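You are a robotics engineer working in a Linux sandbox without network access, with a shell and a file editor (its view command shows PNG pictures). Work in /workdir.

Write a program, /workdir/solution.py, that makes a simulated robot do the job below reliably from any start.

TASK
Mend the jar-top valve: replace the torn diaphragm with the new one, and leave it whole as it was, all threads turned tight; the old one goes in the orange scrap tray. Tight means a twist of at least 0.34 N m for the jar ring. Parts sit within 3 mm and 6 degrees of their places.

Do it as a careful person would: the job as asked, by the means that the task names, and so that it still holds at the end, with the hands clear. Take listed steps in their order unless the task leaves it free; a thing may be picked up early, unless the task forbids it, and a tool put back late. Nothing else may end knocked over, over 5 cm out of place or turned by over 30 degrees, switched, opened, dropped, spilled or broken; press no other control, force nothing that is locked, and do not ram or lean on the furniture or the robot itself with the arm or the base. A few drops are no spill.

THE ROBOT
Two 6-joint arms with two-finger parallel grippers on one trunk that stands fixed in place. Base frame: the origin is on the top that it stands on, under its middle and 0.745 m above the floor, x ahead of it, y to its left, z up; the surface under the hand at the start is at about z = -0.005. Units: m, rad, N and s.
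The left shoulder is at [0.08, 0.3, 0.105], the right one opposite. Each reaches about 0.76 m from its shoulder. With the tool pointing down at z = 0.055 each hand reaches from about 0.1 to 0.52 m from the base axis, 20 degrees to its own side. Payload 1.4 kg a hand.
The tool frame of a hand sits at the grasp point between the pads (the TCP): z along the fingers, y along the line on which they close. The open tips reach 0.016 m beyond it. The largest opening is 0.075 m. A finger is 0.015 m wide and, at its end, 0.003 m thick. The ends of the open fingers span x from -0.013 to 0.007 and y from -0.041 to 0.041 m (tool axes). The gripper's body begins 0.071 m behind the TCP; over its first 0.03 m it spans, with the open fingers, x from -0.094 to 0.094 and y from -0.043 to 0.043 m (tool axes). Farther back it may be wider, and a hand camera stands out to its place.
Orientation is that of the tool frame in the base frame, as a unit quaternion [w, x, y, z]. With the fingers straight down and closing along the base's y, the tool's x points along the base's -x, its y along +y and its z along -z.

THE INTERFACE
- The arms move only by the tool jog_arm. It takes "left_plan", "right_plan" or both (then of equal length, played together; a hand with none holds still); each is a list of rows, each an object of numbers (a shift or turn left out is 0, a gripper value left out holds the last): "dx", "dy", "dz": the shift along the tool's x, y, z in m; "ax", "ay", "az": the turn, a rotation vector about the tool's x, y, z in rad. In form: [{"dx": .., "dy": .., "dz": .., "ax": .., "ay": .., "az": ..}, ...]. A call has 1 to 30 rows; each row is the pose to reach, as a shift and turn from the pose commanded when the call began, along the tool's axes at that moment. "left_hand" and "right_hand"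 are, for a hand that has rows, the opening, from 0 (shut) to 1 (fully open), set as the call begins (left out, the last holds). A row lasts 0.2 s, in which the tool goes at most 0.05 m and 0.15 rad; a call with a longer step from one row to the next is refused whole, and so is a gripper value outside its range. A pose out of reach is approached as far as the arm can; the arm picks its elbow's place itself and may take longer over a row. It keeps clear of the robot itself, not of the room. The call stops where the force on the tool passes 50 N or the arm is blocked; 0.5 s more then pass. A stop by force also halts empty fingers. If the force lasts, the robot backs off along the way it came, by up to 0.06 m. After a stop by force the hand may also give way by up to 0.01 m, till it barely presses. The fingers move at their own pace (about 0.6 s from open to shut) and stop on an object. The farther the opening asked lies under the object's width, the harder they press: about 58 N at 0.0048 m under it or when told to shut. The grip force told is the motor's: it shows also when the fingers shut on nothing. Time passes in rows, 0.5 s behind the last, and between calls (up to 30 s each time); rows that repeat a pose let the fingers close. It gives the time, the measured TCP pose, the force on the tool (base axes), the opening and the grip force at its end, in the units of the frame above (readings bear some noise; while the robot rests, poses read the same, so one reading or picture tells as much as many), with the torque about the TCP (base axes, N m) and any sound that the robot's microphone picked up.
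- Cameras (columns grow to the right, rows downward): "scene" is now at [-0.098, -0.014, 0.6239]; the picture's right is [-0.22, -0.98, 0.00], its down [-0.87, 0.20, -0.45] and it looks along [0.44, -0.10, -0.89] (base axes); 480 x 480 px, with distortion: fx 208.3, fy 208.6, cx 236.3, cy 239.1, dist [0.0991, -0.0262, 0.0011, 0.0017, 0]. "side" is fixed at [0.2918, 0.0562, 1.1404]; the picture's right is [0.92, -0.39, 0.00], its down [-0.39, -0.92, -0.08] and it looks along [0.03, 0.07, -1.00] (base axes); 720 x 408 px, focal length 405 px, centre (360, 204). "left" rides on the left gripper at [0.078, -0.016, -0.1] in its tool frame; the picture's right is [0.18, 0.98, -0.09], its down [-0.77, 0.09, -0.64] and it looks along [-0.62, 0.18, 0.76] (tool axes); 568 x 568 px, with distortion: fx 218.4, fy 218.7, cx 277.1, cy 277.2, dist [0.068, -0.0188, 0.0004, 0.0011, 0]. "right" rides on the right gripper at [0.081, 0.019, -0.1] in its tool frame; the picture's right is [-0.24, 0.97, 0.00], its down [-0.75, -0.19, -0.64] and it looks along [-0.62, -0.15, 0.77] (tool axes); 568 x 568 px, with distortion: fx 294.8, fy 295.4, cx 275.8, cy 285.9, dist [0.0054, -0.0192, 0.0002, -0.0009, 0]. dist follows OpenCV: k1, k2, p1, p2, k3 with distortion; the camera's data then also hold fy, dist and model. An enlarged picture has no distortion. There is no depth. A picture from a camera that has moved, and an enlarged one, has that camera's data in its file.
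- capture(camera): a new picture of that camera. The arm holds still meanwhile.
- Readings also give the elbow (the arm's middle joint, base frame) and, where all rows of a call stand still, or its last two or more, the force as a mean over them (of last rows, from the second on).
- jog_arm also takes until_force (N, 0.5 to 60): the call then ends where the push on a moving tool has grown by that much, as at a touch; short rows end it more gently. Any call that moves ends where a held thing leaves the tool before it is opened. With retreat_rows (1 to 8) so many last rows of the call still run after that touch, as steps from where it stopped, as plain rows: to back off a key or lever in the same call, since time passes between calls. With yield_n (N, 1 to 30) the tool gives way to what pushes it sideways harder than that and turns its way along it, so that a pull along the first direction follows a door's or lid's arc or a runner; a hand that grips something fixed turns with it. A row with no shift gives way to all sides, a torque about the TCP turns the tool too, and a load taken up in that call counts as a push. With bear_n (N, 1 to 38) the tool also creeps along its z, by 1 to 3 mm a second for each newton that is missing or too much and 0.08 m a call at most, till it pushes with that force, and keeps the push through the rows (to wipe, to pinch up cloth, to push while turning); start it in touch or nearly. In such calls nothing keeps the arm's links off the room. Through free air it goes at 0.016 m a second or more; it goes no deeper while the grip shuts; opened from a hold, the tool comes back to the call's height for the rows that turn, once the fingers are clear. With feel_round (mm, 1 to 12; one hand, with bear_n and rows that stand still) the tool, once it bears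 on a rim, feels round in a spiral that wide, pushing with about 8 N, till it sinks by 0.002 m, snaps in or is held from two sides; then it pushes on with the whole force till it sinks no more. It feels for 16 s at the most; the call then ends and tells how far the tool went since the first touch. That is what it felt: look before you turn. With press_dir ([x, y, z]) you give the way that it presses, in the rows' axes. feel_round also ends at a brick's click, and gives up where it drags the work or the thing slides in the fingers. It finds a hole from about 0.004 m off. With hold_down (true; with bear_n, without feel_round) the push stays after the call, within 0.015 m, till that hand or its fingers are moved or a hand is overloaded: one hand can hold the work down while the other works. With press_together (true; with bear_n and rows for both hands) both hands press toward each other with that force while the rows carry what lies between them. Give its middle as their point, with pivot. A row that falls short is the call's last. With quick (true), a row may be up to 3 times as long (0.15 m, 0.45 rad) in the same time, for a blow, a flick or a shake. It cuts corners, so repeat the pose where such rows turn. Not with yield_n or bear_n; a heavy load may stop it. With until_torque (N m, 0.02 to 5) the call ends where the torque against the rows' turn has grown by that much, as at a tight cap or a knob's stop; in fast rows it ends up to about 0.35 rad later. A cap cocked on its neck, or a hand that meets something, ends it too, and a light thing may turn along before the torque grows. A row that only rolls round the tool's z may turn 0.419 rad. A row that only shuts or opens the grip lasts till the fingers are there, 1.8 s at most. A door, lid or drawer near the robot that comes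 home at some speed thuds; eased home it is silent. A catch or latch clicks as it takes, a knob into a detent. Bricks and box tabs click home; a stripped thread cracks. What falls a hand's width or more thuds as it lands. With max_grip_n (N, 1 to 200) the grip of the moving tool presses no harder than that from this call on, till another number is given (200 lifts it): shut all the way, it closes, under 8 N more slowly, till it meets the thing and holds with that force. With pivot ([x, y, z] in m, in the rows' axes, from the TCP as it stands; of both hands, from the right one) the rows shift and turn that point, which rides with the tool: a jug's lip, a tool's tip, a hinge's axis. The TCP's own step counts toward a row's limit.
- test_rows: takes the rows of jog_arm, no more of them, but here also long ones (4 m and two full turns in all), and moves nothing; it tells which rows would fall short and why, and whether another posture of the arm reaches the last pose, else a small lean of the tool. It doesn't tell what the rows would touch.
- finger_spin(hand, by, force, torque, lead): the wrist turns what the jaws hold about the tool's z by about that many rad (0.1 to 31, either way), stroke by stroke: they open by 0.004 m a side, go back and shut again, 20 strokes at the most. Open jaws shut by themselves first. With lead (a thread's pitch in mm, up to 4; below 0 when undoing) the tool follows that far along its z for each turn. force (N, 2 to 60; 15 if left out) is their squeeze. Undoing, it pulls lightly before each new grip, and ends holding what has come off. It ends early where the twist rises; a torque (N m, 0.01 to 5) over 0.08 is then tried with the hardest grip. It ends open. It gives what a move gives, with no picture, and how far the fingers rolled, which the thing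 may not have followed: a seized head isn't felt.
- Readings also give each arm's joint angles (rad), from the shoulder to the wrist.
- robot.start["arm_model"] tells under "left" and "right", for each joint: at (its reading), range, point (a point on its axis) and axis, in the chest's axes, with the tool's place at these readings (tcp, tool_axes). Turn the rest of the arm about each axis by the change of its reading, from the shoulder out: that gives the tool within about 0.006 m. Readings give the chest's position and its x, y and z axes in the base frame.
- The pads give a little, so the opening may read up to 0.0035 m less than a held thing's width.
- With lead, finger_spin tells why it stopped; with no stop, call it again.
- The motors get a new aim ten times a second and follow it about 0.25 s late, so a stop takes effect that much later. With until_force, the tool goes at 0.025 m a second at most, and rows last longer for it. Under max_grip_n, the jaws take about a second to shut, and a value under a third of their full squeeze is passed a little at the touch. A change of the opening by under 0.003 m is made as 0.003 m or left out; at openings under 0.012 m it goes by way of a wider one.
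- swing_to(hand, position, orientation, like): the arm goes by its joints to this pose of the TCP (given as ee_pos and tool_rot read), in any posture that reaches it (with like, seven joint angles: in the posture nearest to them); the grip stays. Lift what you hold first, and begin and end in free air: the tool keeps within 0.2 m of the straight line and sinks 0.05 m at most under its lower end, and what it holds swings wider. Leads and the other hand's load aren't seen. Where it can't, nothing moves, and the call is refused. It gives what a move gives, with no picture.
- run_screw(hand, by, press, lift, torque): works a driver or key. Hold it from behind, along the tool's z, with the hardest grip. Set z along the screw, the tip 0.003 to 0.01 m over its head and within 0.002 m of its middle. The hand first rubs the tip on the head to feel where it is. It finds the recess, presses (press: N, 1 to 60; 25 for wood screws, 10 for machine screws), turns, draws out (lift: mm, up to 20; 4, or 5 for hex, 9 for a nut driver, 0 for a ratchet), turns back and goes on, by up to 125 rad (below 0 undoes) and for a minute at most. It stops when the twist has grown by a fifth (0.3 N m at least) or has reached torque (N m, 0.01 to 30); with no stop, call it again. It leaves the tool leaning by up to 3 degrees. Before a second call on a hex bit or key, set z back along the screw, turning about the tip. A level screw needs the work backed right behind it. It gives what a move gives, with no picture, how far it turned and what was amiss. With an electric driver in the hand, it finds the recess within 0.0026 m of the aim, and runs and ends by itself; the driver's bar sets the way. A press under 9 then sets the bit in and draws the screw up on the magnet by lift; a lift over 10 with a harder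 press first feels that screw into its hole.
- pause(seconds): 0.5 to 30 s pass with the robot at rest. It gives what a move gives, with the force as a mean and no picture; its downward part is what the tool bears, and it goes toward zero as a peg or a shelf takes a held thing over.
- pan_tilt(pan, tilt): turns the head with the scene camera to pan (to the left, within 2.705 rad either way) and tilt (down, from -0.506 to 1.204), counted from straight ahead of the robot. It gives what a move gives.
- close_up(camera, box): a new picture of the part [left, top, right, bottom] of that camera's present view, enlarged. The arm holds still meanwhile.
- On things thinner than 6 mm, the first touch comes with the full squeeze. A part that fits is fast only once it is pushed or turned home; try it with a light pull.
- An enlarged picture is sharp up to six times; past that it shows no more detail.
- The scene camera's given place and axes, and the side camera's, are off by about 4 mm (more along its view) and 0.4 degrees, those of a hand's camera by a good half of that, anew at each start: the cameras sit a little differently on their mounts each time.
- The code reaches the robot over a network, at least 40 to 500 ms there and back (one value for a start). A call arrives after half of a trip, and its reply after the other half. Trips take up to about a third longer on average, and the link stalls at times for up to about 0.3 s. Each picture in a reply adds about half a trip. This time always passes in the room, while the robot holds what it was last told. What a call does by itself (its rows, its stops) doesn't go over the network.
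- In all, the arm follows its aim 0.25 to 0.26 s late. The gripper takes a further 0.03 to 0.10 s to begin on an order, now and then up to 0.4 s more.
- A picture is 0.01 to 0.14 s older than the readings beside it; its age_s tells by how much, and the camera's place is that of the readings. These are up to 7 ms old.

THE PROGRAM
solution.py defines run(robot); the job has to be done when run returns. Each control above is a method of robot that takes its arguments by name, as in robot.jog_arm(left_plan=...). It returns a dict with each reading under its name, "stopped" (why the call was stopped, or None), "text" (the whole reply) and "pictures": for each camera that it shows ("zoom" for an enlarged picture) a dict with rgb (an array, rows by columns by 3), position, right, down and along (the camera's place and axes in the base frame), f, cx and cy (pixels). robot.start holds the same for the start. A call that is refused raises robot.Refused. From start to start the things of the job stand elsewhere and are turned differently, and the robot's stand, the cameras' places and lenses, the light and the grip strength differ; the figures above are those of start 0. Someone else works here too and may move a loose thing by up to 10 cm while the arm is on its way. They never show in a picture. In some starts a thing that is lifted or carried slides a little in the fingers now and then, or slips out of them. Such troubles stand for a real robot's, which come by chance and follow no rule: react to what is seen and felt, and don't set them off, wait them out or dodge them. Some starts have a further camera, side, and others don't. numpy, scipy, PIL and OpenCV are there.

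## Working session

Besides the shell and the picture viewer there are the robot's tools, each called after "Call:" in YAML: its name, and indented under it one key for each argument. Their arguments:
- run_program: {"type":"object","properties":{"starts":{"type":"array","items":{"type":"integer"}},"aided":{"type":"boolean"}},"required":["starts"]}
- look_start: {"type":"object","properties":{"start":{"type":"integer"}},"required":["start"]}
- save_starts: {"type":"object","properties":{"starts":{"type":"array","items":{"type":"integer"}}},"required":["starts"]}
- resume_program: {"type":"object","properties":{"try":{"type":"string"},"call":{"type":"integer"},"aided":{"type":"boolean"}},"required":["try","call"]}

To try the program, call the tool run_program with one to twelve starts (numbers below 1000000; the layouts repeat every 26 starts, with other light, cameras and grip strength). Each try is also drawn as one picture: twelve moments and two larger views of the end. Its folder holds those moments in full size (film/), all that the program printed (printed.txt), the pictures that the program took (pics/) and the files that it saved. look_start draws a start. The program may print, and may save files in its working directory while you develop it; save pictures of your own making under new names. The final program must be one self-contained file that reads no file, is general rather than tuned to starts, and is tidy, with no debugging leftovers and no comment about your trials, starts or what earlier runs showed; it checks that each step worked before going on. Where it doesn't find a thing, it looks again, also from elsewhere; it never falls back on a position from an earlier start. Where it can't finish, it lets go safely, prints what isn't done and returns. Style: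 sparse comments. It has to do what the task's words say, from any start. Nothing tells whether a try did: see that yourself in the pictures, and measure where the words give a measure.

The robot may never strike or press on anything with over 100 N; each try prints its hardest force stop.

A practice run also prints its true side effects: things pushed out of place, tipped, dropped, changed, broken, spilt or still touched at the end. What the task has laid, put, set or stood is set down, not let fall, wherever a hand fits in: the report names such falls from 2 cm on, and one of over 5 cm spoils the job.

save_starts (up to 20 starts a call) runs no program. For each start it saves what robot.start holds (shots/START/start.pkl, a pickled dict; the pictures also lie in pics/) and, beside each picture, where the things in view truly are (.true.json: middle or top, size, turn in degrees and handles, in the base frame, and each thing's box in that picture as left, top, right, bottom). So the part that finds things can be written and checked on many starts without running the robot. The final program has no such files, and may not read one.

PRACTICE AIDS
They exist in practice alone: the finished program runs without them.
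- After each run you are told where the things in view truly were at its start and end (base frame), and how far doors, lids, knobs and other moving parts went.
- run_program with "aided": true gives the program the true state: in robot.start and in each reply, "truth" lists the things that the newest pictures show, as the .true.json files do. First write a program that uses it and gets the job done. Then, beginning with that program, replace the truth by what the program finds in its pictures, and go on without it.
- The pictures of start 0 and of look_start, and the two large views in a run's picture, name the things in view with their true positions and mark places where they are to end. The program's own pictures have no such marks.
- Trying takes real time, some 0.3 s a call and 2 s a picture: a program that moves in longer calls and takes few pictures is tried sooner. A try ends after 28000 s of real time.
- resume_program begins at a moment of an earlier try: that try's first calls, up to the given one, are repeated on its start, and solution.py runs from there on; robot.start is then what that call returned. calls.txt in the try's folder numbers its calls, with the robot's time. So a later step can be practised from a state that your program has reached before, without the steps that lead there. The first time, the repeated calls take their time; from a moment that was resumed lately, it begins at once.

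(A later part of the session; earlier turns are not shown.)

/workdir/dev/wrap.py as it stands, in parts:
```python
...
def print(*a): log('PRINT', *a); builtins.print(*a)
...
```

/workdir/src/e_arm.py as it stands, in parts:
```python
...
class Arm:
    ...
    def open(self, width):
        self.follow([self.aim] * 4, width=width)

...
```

```bash
cd /workdir && sed -n 1440,1880p solution.py
```

```text
        thing = self.bench.thing(part)
        axis, point = thing.T[:3, 2], thing.point(part.grip(thing)[0])
        for angle in HEADINGS + np.arctan2(axis[1], axis[0]):
            across = rz(angle)[:, 1]
            if abs(across @ axis) < 0.15:
                R = rexp(swing(across, unit(across - axis * (across @ axis)))) @ rz(angle) @ DOWN @ rexp([0, pitch, 0])
                yield pointing(point, R, self.bench.floor(point))

    def settings(self, planner, part, load, R, place, tilt):
        """Ranked tool poses that put the load, whose axes are R now, into the valve or down at place, tilted so."""
        if place is VALVE:
            goal = load.at(pose(tilted(R, 0), self.bench.in_valve(part).point(0)))
        else:
            goal = self.bench.lying(part, tilted(R, tilt), self.bench.tray.mean(0) if place is TRAY else place)
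        poses = [about(goal.middle, angle * UP) @ goal.T @ inv(load.T) for angle in HEADINGS]
        if part in (BONNET, SPRING) and lean(R) < 0.6:
            # These go back turned as they were.
            return planner.ranked(poses, lambda T: 5 * norm(gap(T, poses[0])[1]))
        # A lying part is set upright most easily when its top points at the arm.
        away = unit(goal.middle - planner.arm.base) * (tilt > 1.2)
        return planner.ranked(poses, lambda T: norm(away) + (T @ load.T)[:3, 2] @ away)

    def ends(self, part, goal, arm):
        """Where and how tilted the arm might put the part next: (what is then left to do, place, tilt)."""
        bench = self.bench
        thing, tray = bench.thing(part), bench.tray.mean(0)
        if goal is not ASIDE:
            yield 0, goal, lean(thing.T) * (goal is TRAY and lean(thing.T) > 1.2)
        last = tray if goal is TRAY else bench.valve.middle
        arms = [arm, min(self.arms, key=lambda other: norm(other.base - last))]
        spots = bench.spots(part, arms, [thing.middle, last], 8)
        for tilt in np.radians(part.frees):
            for rank, spot in enumerate(spots):
                if tilt < lean(thing.T) + (0.15 if norm((spot - thing.middle)[:2]) > 0.05 else -0.5):
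                    yield 3 * (goal is not ASIDE) + 3 * tilt + 0.15 * rank, spot, tilt

    def failures(self, grasp):
        return sum(norm(shift) < 0.01 and norm(turn) < 0.45 for shift, turn in (gap(T, grasp) for T in self.failed))

    def refuge(self, part):
        """A spot and a tilt at which the hand can put its load down."""
        planner = Planner(self.bench, self.arm, self.gape, [part])
        for tilt, spot in product(np.radians(part.frees), self.bench.spots(part, [self.arm], [self.held.middle], 12)):
            if self.settings(planner, part, self.load, self.held.T[:3, :3], spot, tilt):
                return spot, tilt
        raise Trouble(f"there is no place for the {part.name}")

    def plan(self, part, goal, arms):
        """The cheapest next move for the part, if there is one: arm, grasp, place and tilt."""
        bench, best = self.bench, (np.inf,)
        thing = bench.thing(part)
        width = self.opening(part.grip(thing)[1])
        for arm in arms:
            outside, inside = (Planner(bench, arm, width, but, ahead=True) for but in ([part], [part, FIXTURE]))
            ends = list(self.ends(part, goal, arm))
            taking = inside if self.in_mouth(part) else outside
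            for pitch in PITCHES:
                grasps = taking.ranked(self.grasps(part, pitch), self.failures)
                for cost, grasp in grasps[:2] + grasps[3::3]:
                    cost += 2 * abs(pitch) + 0.8 * (arm is not self.arms[0])
                    load = thing.at(inv(grasp) @ thing.T)
                    for rest, place, tilt in ends:
                        if cost + rest < best[0] and (place is not VALVE or lean(load.T) > np.pi - 0.3):
                            planner = inside if place is VALVE else outside
                            for more, _ in self.settings(planner, part, load, thing.T[:3, :3], place, tilt)[:1]:
                                if cost + rest + more < best[0]:
                                    best = cost + rest + more, arm, grasp, place, tilt
        return best[1:]

    def plan_pinch(self, part):
        """Any way at all to take the part between the fingers: arm, grasp and opening."""
        thing, options = self.bench.thing(part), []
        for arm in self.arms:
            planner = Planner(self.bench, arm, OPEN, [part], ahead=True)
            for angle, pitch in product(HEADINGS, PITCHES):
                R = rz(angle) @ DOWN @ rexp([0, pitch, 0])
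                across = (np.vstack(thing.hulls()) - thing.middle) @ R[:, 1]
                point = thing.middle + R[:, 1] * (across.max() + across.min()) / 2
                grasp, planner.width = pointing(point, R, self.bench.floor(point)), min(np.ptp(across) + 0.009, OPEN)
                cost = min(planner.cost(grasp), planner.cost(grasp, -0.012) + 5)
                options.append((cost + 2 * abs(pitch) + self.failures(grasp), arm, grasp, planner.width))
        best = min(options, key=lambda option: option[0])
        if best[0] == np.inf:
            raise Trouble(f"no hand gets at the {part.name} where it lies")
        return best[1:]

    # ------------------------------------------------------------ handling

    def bring(self, part, goal):
        """Move the part until it is seen where it belongs, starting afresh after each trouble."""
        self.finds, self.failed, fallen = [], [], False
        for _ in range(24):
            if self.bench.thing(part) is None:
                self.find(part)
            if fallen and goal is TRAY:
                self.find_tray()
            # What has only fallen into the tray is taken up and set down properly.
            again = fallen and goal is TRAY and len(self.failed) < 5
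            if self.arrived(part, goal) and not (again and self.plan(part, goal, self.arms)):
                return
            planned = self.plan(part, goal, self.arms)
            arm, grasp, *more = planned or self.plan_pinch(part)
            if self.failed and more[0] is VALVE and self.bench.seated and not self.in_mouth(part):
                self.review(self.bench.seated[-1])
            try:
                self.use(arm)
                place, tilt = self.pick(part, goal) if planned else self.pinch(part, grasp, *more)
                if place is VALVE:
                    self.insert(part)
                else:
                    self.set_down(part, place, tilt)
                fallen = False
            except Trouble:
                self.failed.append(grasp)
                self.recover(part)
                fallen = True
                if len(self.failed) > 10:
                    raise
        raise Trouble(f"the {part.name} does not get {goal}")

    def review(self, part):
        """After a trouble, see to it that the part put in before still sits in its place."""
        try:
            self.use(self.arms[0])
            if self.face(self.bench.valve.middle, 0):
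                self.see_seated(part)
        except Trouble:
            self.bring(part, VALVE)

    def recover(self, part):
        """Put down what is still held, and get the hand clear."""
        arm = self.arm
        try:
            if self.load is not None and self.holds():
                self.rise(self.clearance(part, self.held))
                return self.set_down(part, *self.refuge(part))
        except Trouble:
            self.bench.forget(part)
        if self.load is not None and self.holds():
            height = self.held.heights().min() - self.bench.floor(self.held.middle)
            arm.follow(between(arm.aim, moved(arm.aim, -height * UP), 0.005, 0.1), until_force=10)
        self.release()
        arm.follow([arm.eased(T) for T in between(arm.aim, moved(arm.aim, 0.04 * UP), 0.008, 0.1)])

    def in_mouth(self, part):
        return self.bench.in_mouth(self.bench.thing(part).middle)

    def arrived(self, part, goal):
        if goal is VALVE:
            return part in self.bench.seated
        if goal is TRAY:
            return self.bench.depth_in_tray(self.bench.thing(part).middle) > 0.02
        return not self.in_mouth(part)

    def hover(self, thing, grasp, width):
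        """Bring the open hand over the grasp, clear of the thing; tells by how much."""
        above, self.gape = thing.heights().max() - apply(grasp, PAD)[2] + 0.022, width
        self.travel(self.arm.eased(moved(grasp, above * UP)), width)
        return above

    def approach(self, part, goal):
        """Come over the part and look at it, until it is seen where the grasp was planned for."""
        bench = self.bench
        for _ in range(3):
            thing = bench.thing(part)
            planned = self.plan(part, goal, [self.arm])
            if not planned:
                raise Trouble(f"the hand does not get at the {part.name}")
            _, grasp, place, tilt = planned
            above = self.hover(thing, grasp, self.opening(part.grip(thing)[1]))
            if part in bench.seated:
                self.see_valve()
            else:
                self.see_part(part, 0.008)
            now = bench.thing(part)
            if norm(now.middle - thing.middle) < 0.008 and norm(swing(thing.T[:3, 2], now.T[:3, 2])) < 0.07:
                break
        return thing, grasp, above, place, tilt

    def pick(self, part, goal):
        arm, bench = self.arm, self.bench
        thing, grasp, above, place, tilt = self.approach(part, goal)
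        height, self.width, force = part.grip(thing)

        def over(rise):
            return arm.eased(moved(grasp, bench.thing(part).point(height) - thing.point(height) + rise * UP))

        arm.settle(over(above - 0.01), 0.001)
        arm.settle(over(0), 0.001)
        in_sight = self.in_mouth(part) or bench.valve.hides(np.vstack(thing.hulls()), arm.eye).mean() < 0.3
        if self.in_mouth(part):
            self.see_valve()
        if in_sight:
            self.see_part(part, 0.002)
        arm.settle(over(0), 0.0007)
        if part is RING and self.in_mouth(part) and lean(bench.thing(part).T) < 0.1:
            self.unscrew()
        else:
            arm.grip(force)
            self.load = thing.at(inv(arm.tool) @ bench.thing(part).T)
            self.load.T[1, 3] -= self.load.point(height)[1]
        bench.forget(part)
        if in_sight:
            self.see_load(part, 0.001)
        self.rise(self.clearance(part, self.held))
        self.check_grip(part)
        return place, tilt

    def pinch(self, part, grasp, width):
        """Lift the part out of a tight corner, to be put down in the open as it lies."""
        arm, bench = self.arm, self.bench
        before = bench.thing(part)
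        self.hover(before, grasp, width)
        self.see_part(part, 0.008)
        thing = bench.thing(part)
        arm.settle(moved(grasp, thing.middle - before.middle), 0.001)
        arm.grip(part.force)
        bench.forget(part)
        self.load, self.width = thing.at(inv(arm.tool) @ thing.T), max(arm.width / thing.scale, 8)
        self.rise(0.016)
        self.check_grip(part)
        return bench.spots(part, [arm], [thing.middle, bench.valve.middle], 1)[0], lean(thing.T)

    def clearance(self, part, thing):
        """How far the part has to rise before it may go sideways."""
        x, y, z = self.bench.valve.local(thing.point(0))
        return max(part.clear + 8 - z, 5) * self.bench.valve.scale if np.hypot(x, y) < 30 else 0.016

    def holds(self):
        width = self.width * self.bench.valve.scale
        return min(width - 0.0045, 0.8 * width) < self.arm.width < width + 0.003

    def check_grip(self, part):
        if not self.holds():
            raise Trouble(f"the fingers do not hold the {part.name}")

    def rise(self, height):
        pivot = PAD if self.load is None else self.load.middle
        poses = between(self.arm.aim, moved(self.arm.aim, height * UP), 0.006, 0.1)
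        self.arm.go([self.arm.eased(T, pivot) for T in poses])

    def release(self):
        self.arm.open(self.gape)
        self.load = None

    def setting(self, part, place, tilt):
        planner = Planner(self.bench, self.arm, self.gape, [part] + [FIXTURE] * (place is VALVE))
        for more in (0, 0.1, 0.2):
            for _, T in self.settings(planner, part, self.load, self.held.T[:3, :3], place, tilt + more):
                return T
        raise Trouble(f"the hand cannot put the {part.name} down as it holds it")

    def set_down(self, part, place, tilt):
        arm, bench = self.arm, self.bench
        if place is TRAY:
            self.travel(arm.eased(moved(self.setting(part, place, tilt), 0.045 * UP)))
            self.see_tray()
        goal = self.setting(part, place, tilt)
        lying = self.load.at(goal @ self.load.T)
        self.travel(arm.eased(moved(goal, (SLIDE + 0.008) * UP), self.load.middle))
        self.see_load(part)
        lying = bench.lying(part, tilted(self.held.T[:3, :3], lean(lying.T)), lying.middle)
        goal = lying.T @ inv(self.load.T)
        arm.settle(moved(goal, 0.007 * UP), 0.001)
        arm.move(moved(goal, -0.004 * UP), 0.003)
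        if place is not TRAY and tilt == 0 and lean(goal) > np.pi - 0.5:
            bench.touches.append(self.held.middle - UP * (lying.middle[2] - bench.floor(lying.middle)))
        arm.move(goal)
        bench.loose[part] = bench.rested(part, tilted(lying.T[:3, :3], tilt), self.held.middle)
        self.release()
        self.rise(0.03)
        self.see_part(part, 0.003)

    def holding_at(self, part, height, R):
        """The tool's pose that holds the load on the valve's axis at this height, with axes as near R as may be."""
        seat = self.bench.in_valve(part, height).T
        R = R @ self.load.T[:3, :3]
        T = pose(rexp(swing(R[:, 2], seat[:3, 2])) @ R, seat[:3, 3]) @ inv(self.load.T)
        return self.arm.eased(T, self.load.middle)

    def align(self, part, height, R, within):
        for _ in range(4):
            self.arm.settle(self.holding_at(part, height, R), within * 0.7, 0.005)
            self.see_valve()
            self.see_load(part)
            if lean(self.load.T) < np.pi - 0.4:
                raise Trouble(f"the {part.name} has swung in the fingers")
            shift, turn = gap(self.arm.tool, self.holding_at(part, height, R))
            if norm(shift[:2]) < within and norm(turn) < 50 * within:
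                return

    def insert(self, part):
        arm, bench = self.arm, self.bench
        R = self.setting(part, VALVE, 0)[:3, :3]
        self.travel(self.holding_at(part, part.clear + 10 + SLIDE / MM, R))
        self.see_load(part)
        for _ in range(4):
            self.align(part, part.clear + 8, R, 0.0015)
            self.align(part, part.gate + 3, R, part.play * MM)
            arm.move(self.holding_at(part, part.rest - 4, R), 0.002)
            self.see_valve()
            reached = bench.height(self.held)
            self.see_load(part)
            if max(reached, bench.height(self.held)) < part.rest + 2.5 and lean(self.held.T) < 0.16 * part.play:
                break
            self.rise(0.012)
        else:
            raise Trouble(f"the {part.name} does not go home")
        if part is RING:
            self.screw_on()
        else:
            arm.move(moved(arm.aim, 0.003 * UP))
            self.release()
        bench.loose[part] = bench.in_valve(part)
        if part is BONNET:
            self.turn_bonnet()
        self.rise(0.03)
        self.see_seated(part)

    # ------------------------------------------------------------ turning

    def screwed(self, T, angle, rise=0.0):
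        return moved(about(self.bench.valve.middle, angle * self.bench.valve.T[:3, 2]) @ T, rise * UP)

    def stroke_ends(self, part):
        """How far the hand on the part may turn from where it is: clockwise (below zero) and the other way."""
        planner = Planner(self.bench, self.arm, OPEN, [FIXTURE, part])
        ends = []
        for way in (-1, 1):
            angle = 0.0
            while abs(angle) < 1.6 and np.isfinite(planner.cost(self.screwed(self.arm.aim, angle + way * 0.1))):
                angle += way * 0.1
            ends.append(angle)
        if part is RING and ends[1] - ends[0] < 0.35:
            raise Trouble("the hand has no room to turn the jar ring")
        middle = np.clip(0, ends[0] + 0.9, ends[1] - 0.9)
        return max(ends[0], middle - 0.9), min(ends[1], middle + 0.9)

    def regrip(self, part, T):
        self.arm.open(OPEN)
        self.arm.settle(T, 0.001, turn=0.13)
        self.arm.grip(part.force)
        self.check_grip(part)

    def turn_bonnet(self):
        """Turn the bonnet in its seat, stroke by stroke, till its label faces the way it did at first."""
        arm, bonnet = self.arm, self.bench.thing(BONNET)
        start = arm.eased(pointing(bonnet.point(BONNET.grip(bonnet)[0]), arm.aim[:3, :3], BENCH))
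        first, last = self.stroke_ends(BONNET)
        for _ in range(10):
            self.see_part(BONNET, 0.002)
            angle = label_turn(self.labels[-1], self.labels[0])
            if abs(angle) < 0.05:
                return
            begin = np.clip(-angle, first, last)
            self.regrip(BONNET, self.screwed(start, begin))
            arm.move(self.screwed(start, np.clip(begin + angle, first, last)))
            self.release()
        print("The bonnet's label is not turned back to where it faced.")

    def unscrew(self):
        """Turn the ring off stroke by stroke, pulling lightly, till it comes up with the hand."""
        arm, ring = self.arm, self.bench.thing(RING)
        start, (first, last), rise = arm.aim, self.stroke_ends(RING), 0.0
        for _ in range(int(16 / (last - first)) + 2):
            self.regrip(RING, self.screwed(start, first, rise))
            low = arm.tool[2, 3]
            arm.go([self.screwed(start, a, rise + 0.005 + (a - first) * LEAD) for a in np.linspace(first, last, 18)])
            rise += (last - first) * LEAD
            arm.move(self.screwed(start, last, rise + 0.012))
            if arm.tool[2, 3] - low > 0.006:
                self.load = ring.at(inv(start) @ ring.T)
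                return
            arm.move(self.screwed(start, last, rise + 0.002))
        raise Trouble("the jar ring does not come off")

    def screw_on(self):
        """Turn the ring on stroke by stroke, pressing lightly, till it stands still under the twist."""
        arm, bench = self.arm, self.bench
        start, rise = self.holding_at(RING, RING.seat, arm.aim[:3, :3]), RING.thread * MM
        first, last = self.stroke_ends(RING)
        self.load, bench.loose[RING] = None, self.held
        for _ in range(int(22 / (last - first)) + 3):
            tight = self.stroke(start, first, rise)
            arm.open(OPEN)
            self.see_valve()
            self.see_part(RING, 0.001)
            if tight:
                return
            rise = max(bench.height(bench.loose[RING]) - RING.seat, 0) * MM
            self.regrip(RING, self.screwed(start, last, rise))
        raise Trouble("the jar ring does not get tight")

    def stroke(self, start, end, rise):
        """Turn the ring clockwise as far as end, near its seat in small steps. Tells whether it is tight."""
        arm = self.arm
        begin = gap(start, arm.aim)[1][2]

        def turned(angle):
            return self.screwed(start, angle, rise + (angle - begin) * LEAD - 0.003)

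        runs_to = max(end, begin - (rise - 0.0007) / LEAD)
        arm.follow([turned(angle) for angle in np.arange(begin, runs_to, -0.08)], until_torque=0.4)
        angle, twists = gap(start, arm.aim)[1][2], [0.0] * 20
        while angle > end + 0.08:
            angle -= 0.025 if twists[-1] > 0.3 else 0.07
            arm.go([turned(angle)] * 2)
            twists.append(arm.read("moment")[2])
            slipping = norm(gap(arm.aim, arm.tool)[0][:2]) > 0.004 or min(twists[-20:]) > 0.5
            if slipping or np.mean(twists[-2:]) > TWIST:
                arm.go([turned(gap(start, arm.tool)[1][2] - 0.01)] * 2)
                return twists[-1] > 0.5
        return False

    # ------------------------------------------------------------ ending

    def retire(self):
        """Get the hands clear of the work."""
        for arm in self.arms:
            try:
                self.park(arm)
            except Trouble as trouble:
                print(f"The {arm.side} hand is not drawn back: {trouble}.")


def run(robot):
    job = Job(robot)
    steps = list(STEPS)
    try:
        job.prepare()
        while steps:
            job.bring(*steps[0])
            steps.pop(0)
    except Trouble as trouble:
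        undone = [f"{part.name} {goal}" for part, goal in STEPS
                  if (part, goal) in steps or (goal is VALVE and part not in job.bench.seated)]
        print(f"Stopped: {trouble}. Not done: {'; '.join(undone)}.")
    job.retire()
```

Call:
run_program:
  starts: [8000,8001,8002,8003,8004,8005,8006,8007,8008,8009,8010,8011]

```text
start 8000: the program ran to its end; ended at 649 s after 448 calls; force stops 0; side effects: none; picture: runs/044_start8000/film.png
truly, at the start (base frame, m): new diaphragm middle [0.298, 0.216, 0.011], turned 91.0 degrees; valve bonnet middle [0.281, 0.008, 0.085], turned -77.0 degrees; jar ring middle [0.281, 0.008, 0.062], turned -77.0 degrees; orange scrap tray top [0.37, -0.273, 0.002], turned -62.0 degrees; scrap tray middle [0.37, -0.273, 0.013], turned -62.0 degrees; leaflet middle [0.538, 0.187, 0.131], turned -74.0 degrees
truly, at the end (base frame, m): new diaphragm middle [0.28, 0.008, 0.06], turned 106.0 degrees; valve bonnet middle [0.28, 0.008, 0.085], turned -76.0 degrees; jar ring middle [0.281, 0.008, 0.062], turned 61.0 degrees; torn diaphragm middle [0.369, -0.275, 0.015], turned -121.0 degrees; orange scrap tray top [0.37, -0.273, 0.002], turned -62.0 degrees; scrap tray middle [0.37, -0.273, 0.013], turned -62.0 degrees; leaflet middle [0.538, 0.187, 0.131], turned -74.0 degrees

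start 8001: the program ran to its end; ended at 752 s after 401 calls; force stops 0; side effects: none; picture: runs/044_start8001/film.png
truly, at the start (base frame, m): new diaphragm middle [0.234, -0.043, 0.006], turned 108.0 degrees; valve bonnet middle [0.279, 0.183, 0.081], turned -79.0 degrees; jar ring middle [0.279, 0.183, 0.057], turned -79.0 degrees; orange scrap tray top [0.353, -0.144, -0.003], turned -92.0 degrees; scrap tray middle [0.353, -0.144, 0.008], turned -92.0 degrees; leaflet middle [0.587, 0.176, 0.121], turned -59.0 degrees
truly, at the end (base frame, m): new diaphragm middle [0.278, 0.183, 0.056], turned 123.0 degrees; valve bonnet middle [0.279, 0.183, 0.081], turned -79.0 degrees; jar ring middle [0.279, 0.183, 0.057], turned -90.0 degrees; torn diaphragm middle [0.354, -0.145, 0.01], turned -80.0 degrees; orange scrap tray top [0.353, -0.144, -0.003], turned -92.0 degrees; scrap tray middle [0.353, -0.144, 0.008], turned -92.0 degrees; leaflet middle [0.587, 0.176, 0.121], turned -59.0 degrees

start 8002: the program ran to its end; ended at 621 s after 417 calls; force stops 0; side effects: none; picture: runs/044_start8002/film.png
truly, at the start (base frame, m): new diaphragm middle [0.192, -0.139, 0.003], turned 70.0 degrees; valve bonnet middle [0.299, 0.295, 0.07], turned -89.0 degrees; jar ring middle [0.299, 0.295, 0.049], turned -24.0 degrees; orange scrap tray top [0.36, 0.089, -0.005], turned -88.0 degrees; scrap tray middle [0.36, 0.089, 0.005], turned -88.0 degrees; leaflet middle [0.635, 0.373, 0.123], turned -81.0 degrees
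truly, at the end (base frame, m): new diaphragm middle [0.299, 0.294, 0.048], turned 54.0 degrees; valve bonnet middle [0.299, 0.295, 0.07], turned -89.0 degrees; jar ring middle [0.299, 0.295, 0.049], turned -68.0 degrees; torn diaphragm middle [0.361, 0.087, 0.006], turned -116.0 degrees; orange scrap tray top [0.36, 0.089, -0.005], turned -88.0 degrees; scrap tray middle [0.36, 0.089, 0.005], turned -88.0 degrees; leaflet middle [0.635, 0.373, 0.123], turned -81.0 degrees

start 8003: the program ran to its end; ended at 732 s after 443 calls; force stops 0; side effects: none; picture: runs/044_start8003/film.png
truly, at the start (base frame, m): new diaphragm middle [0.129, 0.001, 0.005], turned 57.0 degrees; valve bonnet middle [0.337, 0.046, 0.081], turned -94.0 degrees; jar ring middle [0.337, 0.046, 0.057], turned -94.0 degrees; orange scrap tray top [0.223, -0.165, -0.004], turned -106.0 degrees; scrap tray middle [0.223, -0.165, 0.007], turned -106.0 degrees; leaflet middle [0.552, -0.033, 0.124], turned -109.0 degrees
truly, at the end (base frame, m): new diaphragm middle [0.336, 0.046, 0.056], turned 131.0 degrees; valve bonnet middle [0.336, 0.046, 0.081], turned -94.0 degrees; jar ring middle [0.337, 0.046, 0.057], turned 37.0 degrees; torn diaphragm middle [0.225, -0.164, 0.009], turned -155.0 degrees; orange scrap tray top [0.223, -0.165, -0.004], turned -106.0 degrees; scrap tray middle [0.223, -0.165, 0.007], turned -106.0 degrees

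start 8004: the program ran to its end; ended at 705 s after 413 calls; force stops 0; side effects: none; picture: runs/044_start8004/film.png
truly, at the start (base frame, m): new diaphragm middle [0.094, 0.05, 0.011], turned -14.0 degrees; valve bonnet middle [0.288, 0.191, 0.084], turned -87.0 degrees; jar ring middle [0.288, 0.191, 0.061], turned -87.0 degrees; orange scrap tray top [0.328, -0.122, 0.003], turned -83.0 degrees; leaflet middle [0.535, 0.251, 0.136], turned -76.0 degrees; scrap tray middle [0.328, -0.122, 0.013], turned -83.0 degrees
truly, at the end (base frame, m): new diaphragm middle [0.288, 0.192, 0.059], turned 2.0 degrees; valve bonnet middle [0.289, 0.191, 0.084], turned -87.0 degrees; jar ring middle [0.288, 0.191, 0.061], turned -34.0 degrees; torn diaphragm middle [0.329, -0.122, 0.015], turned -162.0 degrees; orange scrap tray top [0.328, -0.122, 0.003], turned -83.0 degrees; scrap tray middle [0.328, -0.122, 0.013], turned -83.0 degrees; leaflet middle [0.535, 0.251, 0.136], turned -76.0 degrees

start 8005: the program ran to its end; ended at 704 s after 451 calls; force stops 0; side effects: none; picture: runs/044_start8005/film.png
truly, at the start (base frame, m): new diaphragm middle [0.192, 0.084, 0.003], turned 59.0 degrees; valve bonnet middle [0.275, 0.281, 0.069], turned -79.0 degrees; jar ring middle [0.275, 0.281, 0.048], turned -79.0 degrees; orange scrap tray top [0.342, -0.034, -0.005], turned -81.0 degrees; leaflet middle [0.553, 0.323, 0.121], turned -91.0 degrees; scrap tray middle [0.342, -0.034, 0.006], turned -81.0 degrees
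truly, at the end (base frame, m): new diaphragm middle [0.275, 0.281, 0.047], turned 115.0 degrees; valve bonnet middle [0.274, 0.281, 0.069], turned -79.0 degrees; jar ring middle [0.275, 0.281, 0.048], turned -102.0 degrees; torn diaphragm middle [0.344, -0.037, 0.006], turned -123.0 degrees; orange scrap tray top [0.342, -0.034, -0.005], turned -81.0 degrees; leaflet middle [0.553, 0.323, 0.121], turned -91.0 degrees; scrap tray middle [0.342, -0.034, 0.006], turned -81.0 degrees

start 8006: the program ran to its end; ended at 678 s after 445 calls; force stops 0; side effects: none; picture: runs/044_start8006/film.png
truly, at the start (base frame, m): new diaphragm middle [0.378, -0.391, 0.005], turned 108.0 degrees; valve bonnet middle [0.298, 0.145, 0.076], turned -82.0 degrees; jar ring middle [0.298, 0.145, 0.055], turned 140.0 degrees; orange scrap tray top [0.361, -0.136, -0.003], turned -70.0 degrees; leaflet middle [0.501, 0.208, 0.117], turned -101.0 degrees; scrap tray middle [0.361, -0.136, 0.007], turned -70.0 degrees
truly, at the end (base frame, m): new diaphragm middle [0.298, 0.145, 0.052], turned -162.0 degrees; valve bonnet middle [0.297, 0.145, 0.076], turned -81.0 degrees; jar ring middle [0.298, 0.145, 0.053], turned -110.0 degrees; torn diaphragm middle [0.36, -0.136, 0.009], turned -82.0 degrees; orange scrap tray top [0.361, -0.136, -0.003], turned -70.0 degrees; scrap tray middle [0.361, -0.136, 0.007], turned -70.0 degrees; leaflet middle [0.501, 0.208, 0.117], turned -101.0 degrees

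start 8007: the program ran to its end; ended at 696 s after 433 calls; force stops 0; side effects: none; picture: runs/044_start8007/film.png
truly, at the start (base frame, m): new diaphragm middle [0.433, 0.137, 0.009], turned -74.0 degrees; valve bonnet middle [0.347, 0.129, 0.081], turned -105.0 degrees; jar ring middle [0.347, 0.129, 0.058], turned -105.0 degrees; orange scrap tray top [0.293, -0.169, 0.001], turned -117.0 degrees; scrap tray middle [0.293, -0.169, 0.012], turned -117.0 degrees; leaflet middle [0.545, 0.002, 0.13], turned -107.0 degrees
truly, at the end (base frame, m): new diaphragm middle [0.348, 0.128, 0.057], turned -15.0 degrees; valve bonnet middle [0.347, 0.129, 0.081], turned -105.0 degrees; jar ring middle [0.347, 0.129, 0.058], turned -147.0 degrees; torn diaphragm middle [0.294, -0.171, 0.013], turned -105.0 degrees; orange scrap tray top [0.293, -0.169, 0.001], turned -117.0 degrees; scrap tray middle [0.293, -0.169, 0.012], turned -117.0 degrees

start 8008: the program ran to its end; ended at 671 s after 466 calls; force stops 0; side effects: none; picture: runs/044_start8008/film.png
truly, at the start (base frame, m): new diaphragm middle [0.082, -0.137, 0.006], turned 171.0 degrees; valve bonnet middle [0.353, 0.129, 0.074], turned -102.0 degrees; jar ring middle [0.353, 0.129, 0.053], turned -16.0 degrees; orange scrap tray top [0.302, -0.168, -0.001], turned -107.0 degrees; scrap tray middle [0.302, -0.168, 0.01], turned -107.0 degrees; leaflet middle [0.644, 0.199, 0.128], turned -119.0 degrees
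truly, at the end (base frame, m): new diaphragm middle [0.354, 0.129, 0.051], turned 142.0 degrees; valve bonnet middle [0.353, 0.129, 0.074], turned -102.0 degrees; jar ring middle [0.353, 0.129, 0.052], turned -110.0 degrees; torn diaphragm middle [0.301, -0.166, 0.01], turned -118.0 degrees; orange scrap tray top [0.3, -0.166, -0.001], turned -107.0 degrees; scrap tray middle [0.3, -0.166, 0.01], turned -107.0 degrees; leaflet middle [0.644, 0.199, 0.128], turned -119.0 degrees

start 8009: the program ran to its end; ended at 761 s after 454 calls; force stops 0; side effects: none; picture: runs/044_start8009/film.png
truly, at the start (base frame, m): new diaphragm middle [0.0, 0.089, 0.002], turned 96.0 degrees; valve bonnet middle [0.28, 0.121, 0.07], turned -98.0 degrees; jar ring middle [0.28, 0.121, 0.049], turned 61.0 degrees; orange scrap tray top [0.241, -0.178, -0.006], turned -81.0 degrees; scrap tray middle [0.241, -0.178, 0.005], turned -81.0 degrees; leaflet middle [0.483, 0.024, 0.13], turned -95.0 degrees
truly, at the end (base frame, m): new diaphragm middle [0.28, 0.121, 0.047], turned -83.0 degrees; valve bonnet middle [0.28, 0.121, 0.07], turned -98.0 degrees; jar ring middle [0.28, 0.121, 0.048], turned -106.0 degrees; torn diaphragm middle [0.24, -0.18, 0.006], turned -145.0 degrees; orange scrap tray top [0.241, -0.178, -0.006], turned -81.0 degrees; scrap tray middle [0.241, -0.178, 0.005], turned -81.0 degrees; leaflet middle [0.483, 0.024, 0.13], turned -95.0 degrees

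start 8010: the program ran to its end; ended at 729 s after 498 calls; force stops 0; side effects: none; picture: runs/044_start8010/film.png
truly, at the start (base frame, m): new diaphragm middle [0.593, -0.22, 0.006], turned 0.0 degrees; valve bonnet middle [0.294, 0.145, 0.073], turned -86.0 degrees; jar ring middle [0.294, 0.145, 0.052], turned -86.0 degrees; orange scrap tray top [0.306, -0.111, -0.002], turned -2.0 degrees; scrap tray middle [0.306, -0.111, 0.009], turned -2.0 degrees; leaflet middle [0.609, 0.126, 0.125], turned -89.0 degrees
truly, at the end (base frame, m): new diaphragm middle [0.295, 0.144, 0.051], turned 59.0 degrees; valve bonnet middle [0.294, 0.144, 0.073], turned -85.0 degrees; jar ring middle [0.294, 0.145, 0.052], turned -78.0 degrees; torn diaphragm middle [0.305, -0.109, 0.01], turned -71.0 degrees; orange scrap tray top [0.305, -0.11, -0.002], turned -3.0 degrees; scrap tray middle [0.305, -0.11, 0.009], turned -3.0 degrees

start 8011: the program ran to its end; ended at 802 s after 476 calls; force stops 0; side effects: none; picture: runs/044_start8011/film.png
truly, at the start (base frame, m): new diaphragm middle [0.187, 0.171, 0.008], turned -179.0 degrees; valve bonnet middle [0.257, 0.141, 0.077], turned -82.0 degrees; jar ring middle [0.257, 0.141, 0.055], turned -82.0 degrees; orange scrap tray top [0.322, -0.169, 0.0], turned -74.0 degrees; leaflet middle [0.528, 0.172, 0.13], turned -90.0 degrees; scrap tray middle [0.322, -0.169, 0.01], turned -74.0 degrees
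truly, at the end (base frame, m): new diaphragm middle [0.256, 0.141, 0.054], turned 177.0 degrees; valve bonnet middle [0.257, 0.142, 0.077], turned -84.0 degrees; jar ring middle [0.257, 0.141, 0.055], turned -120.0 degrees; torn diaphragm middle [0.322, -0.17, 0.012], turned -96.0 degrees; orange scrap tray top [0.322, -0.169, 0.0], turned -74.0 degrees; scrap tray middle [0.322, -0.169, 0.01], turned -74.0 degrees; leaflet middle [0.528, 0.172, 0.13], turned -90.0 degrees
```

```bash
cd /workdir && cp solution.py dev/final_v3.py && rm -rf dev/src_good5 && cp -r src dev/src_good5; for d in runs/044_*; do echo "$d printed: $(cat $d/printed.txt | tr '\n' ' ') scenes: $(ls $d/pics | grep scene.png | tr '\n' ' ')"; done; head -30 runs/044_start8011/calls.txt | cut -c1-200; cat dev/rp.py
```

```text
runs/044_start8000 printed:  scenes: 000_scene.png 002_scene.png 007_scene.png 009_scene.png 010_scene.png 
runs/044_start8001 printed:  scenes: 000_scene.png 002_scene.png 007_scene.png 009_scene.png 010_scene.png 
runs/044_start8002 printed:  scenes: 000_scene.png 002_scene.png 007_scene.png 009_scene.png 010_scene.png 
runs/044_start8003 printed:  scenes: 000_scene.png 002_scene.png 007_scene.png 009_scene.png 010_scene.png 
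runs/044_start8004 printed:  scenes: 000_scene.png 002_scene.png 007_scene.png 009_scene.png 010_scene.png 
runs/044_start8005 printed:  scenes: 000_scene.png 002_scene.png 007_scene.png 009_scene.png 010_scene.png 
runs/044_start8006 printed:  scenes: 000_scene.png 002_scene.png 007_scene.png 009_scene.png 010_scene.png 
runs/044_start8007 printed:  scenes: 000_scene.png 002_scene.png 007_scene.png 009_scene.png 010_scene.png 
runs/044_start8008 printed:  scenes: 000_scene.png 002_scene.png 007_scene.png 009_scene.png 010_scene.png 
runs/044_start8009 printed:  scenes: 000_scene.png 002_scene.png 007_scene.png 009_scene.png 010_scene.png 
runs/044_start8010 printed:  scenes: 000_scene.png 002_scene.png 007_scene.png 009_scene.png 010_scene.png 
runs/044_start8011 printed:  scenes: 000_scene.png 002_scene.png 007_scene.png 009_scene.png 010_scene.png 
1 1.3 s pan_tilt
2 1.6 s capture
3 4.4 s jog_arm
4 7.0 s jog_arm
5 8.3 s pan_tilt
6 8.6 s capture
7 10.8 s close_up
8 12.0 s capture
9 12.5 s capture
10 13.0 s close_up
11 16.5 s close_up
12 23.6 s jog_arm
13 23.9 s capture
14 28.3 s jog_arm
15 28.6 s capture
16 34.6 s jog_arm
17 34.9 s capture
18 39.8 s jog_arm
19 40.1 s capture
20 44.7 s jog_arm
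21 45.0 s capture
22 46.6 s jog_arm
23 47.7 s jog_arm
24 48.7 s jog_arm
25 50.1 s jog_arm
26 51.1 s jog_arm
27 51.4 s capture
28 52.1 s close_up
29 53.8 s jog_arm
30 54.8 s jog_arm
import sys,glob,re,cv2,numpy as np
d=sys.argv[1]; a,b=map(int,sys.argv[2:4]); step=int(sys.argv[4]) if len(sys.argv)>4 else 1; size=int(sys.argv[5]) if len(sys.argv)>5 else 200
fs=sorted((int(re.search(r'(\d+)_\w+\.png',f).group(1)),f) for f in glob.glob(d+'/pics/*.png'))
fs=[(n,f) for n,f in fs if a<=n<=b][::step]; ims=[]
for n,f in fs:
    im=cv2.resize(cv2.imread(f),(size,size),interpolation=cv2.INTER_AREA); cv2.putText(im,str(n),(3,18),0,.6,(0,255,0),2); ims.append(im)
c=min(len(ims),1600//size)
while len(ims)%c: ims.append(ims[0]*0)
cv2.imwrite('/tmp/a.png',np.vstack([np.hstack(ims[i:i+c]) for i in range(0,len(ims),c)])); print(len(fs))
```

View /workdir/runs/044_start8011/film.png

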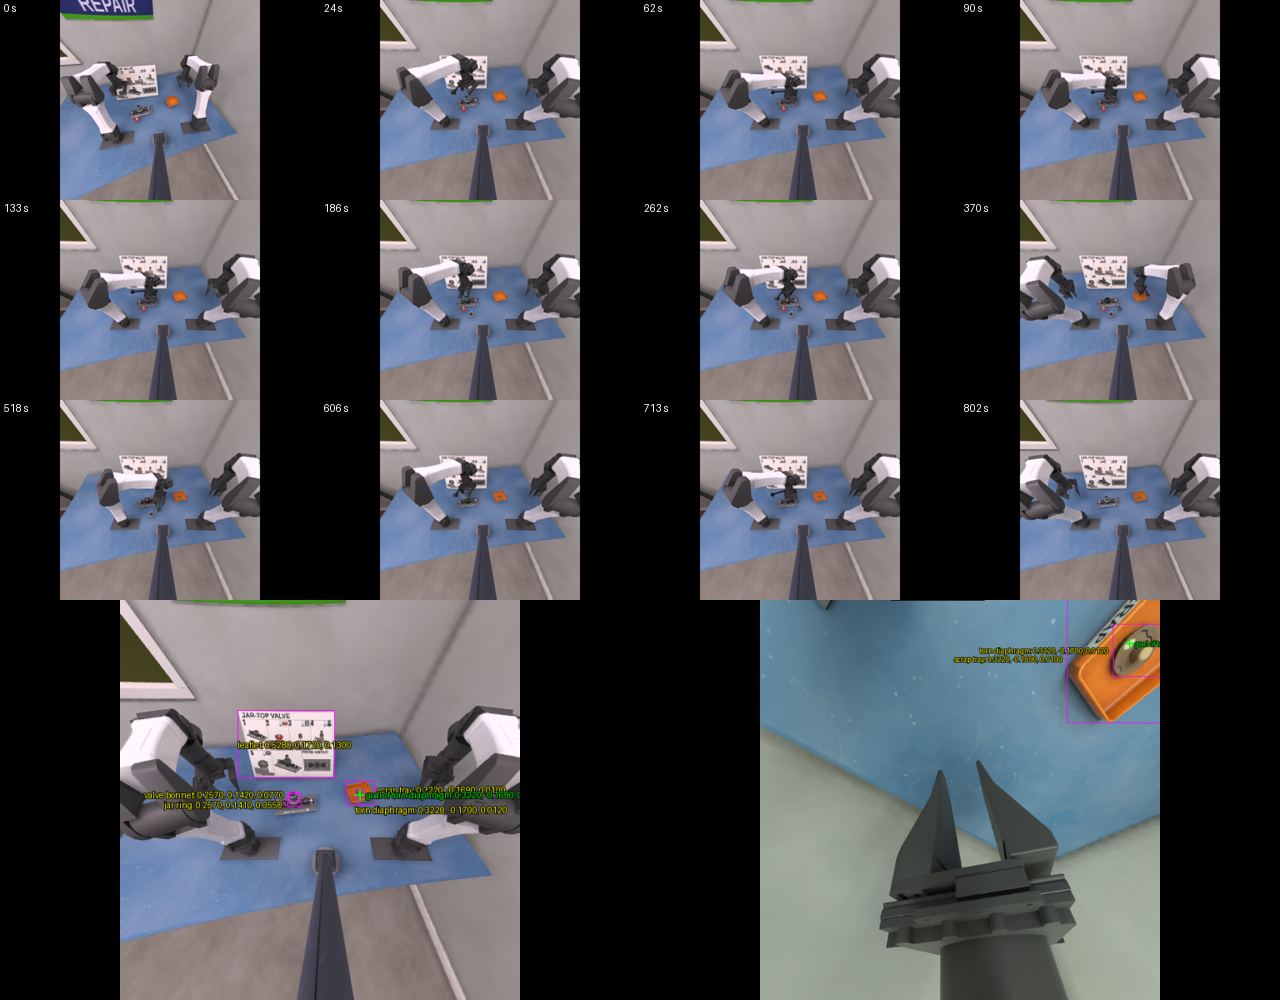

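```bash
cd /workdir && cat > dev/scan.py <<'EOF'
import sys,glob,re
for d in sorted(glob.glob(f'runs/{sys.argv[1]}_*')):
    calls=[l.split() for l in open(d+'/calls.txt') if l.strip()]
    s=''.join({'jog_arm':'j','capture':'C','close_up':'Z','pan_tilt':'p'}.get(c[3],'?') for c in calls)
    hits=[(m.start()+1,m.group()) for m in re.finditer(r'[CZ]{2,}',s) if m.group() not in('CZ',) and m.start()>12]
    pic=lambda n: sum(ch in 'CZ' for ch in s[:n])
    print(d,len(s),hits)
EOF
python3 dev/scan.py 044; ls runs/044_start8011/pics | head -40; ls runs/044_start8011/pics | wc -l
```

```text
runs/044_start8000 448 []
runs/044_start8001 401 []
runs/044_start8002 417 []
runs/044_start8003 443 []
runs/044_start8004 413 []
runs/044_start8005 451 []
runs/044_start8006 445 []
runs/044_start8007 433 []
runs/044_start8008 466 []
runs/044_start8009 454 []
runs/044_start8010 498 []
runs/044_start8011 476 []
000_left.json
000_left.png
000_right.json
000_right.png
000_scene.json
000_scene.png
000_side.json
000_side.png
002_scene.json
002_scene.png
007_scene.json
007_scene.png
008_zoom.json
008_zoom.png
009_scene.json
009_scene.png
010_scene.json
010_scene.png
011_zoom.json
011_zoom.png
012_zoom.json
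012_zoom.png
015_left.json
015_left.png
017_left.json
017_left.png
020_left.json
020_left.png
023_left.json
023_left.png
025_left.json
025_left.png
033_left.json
033_left.png
034_zoom.json
034_zoom.png
098_zoom.json
098_zoom.png
102_zoom.json
102_zoom.png
268
```

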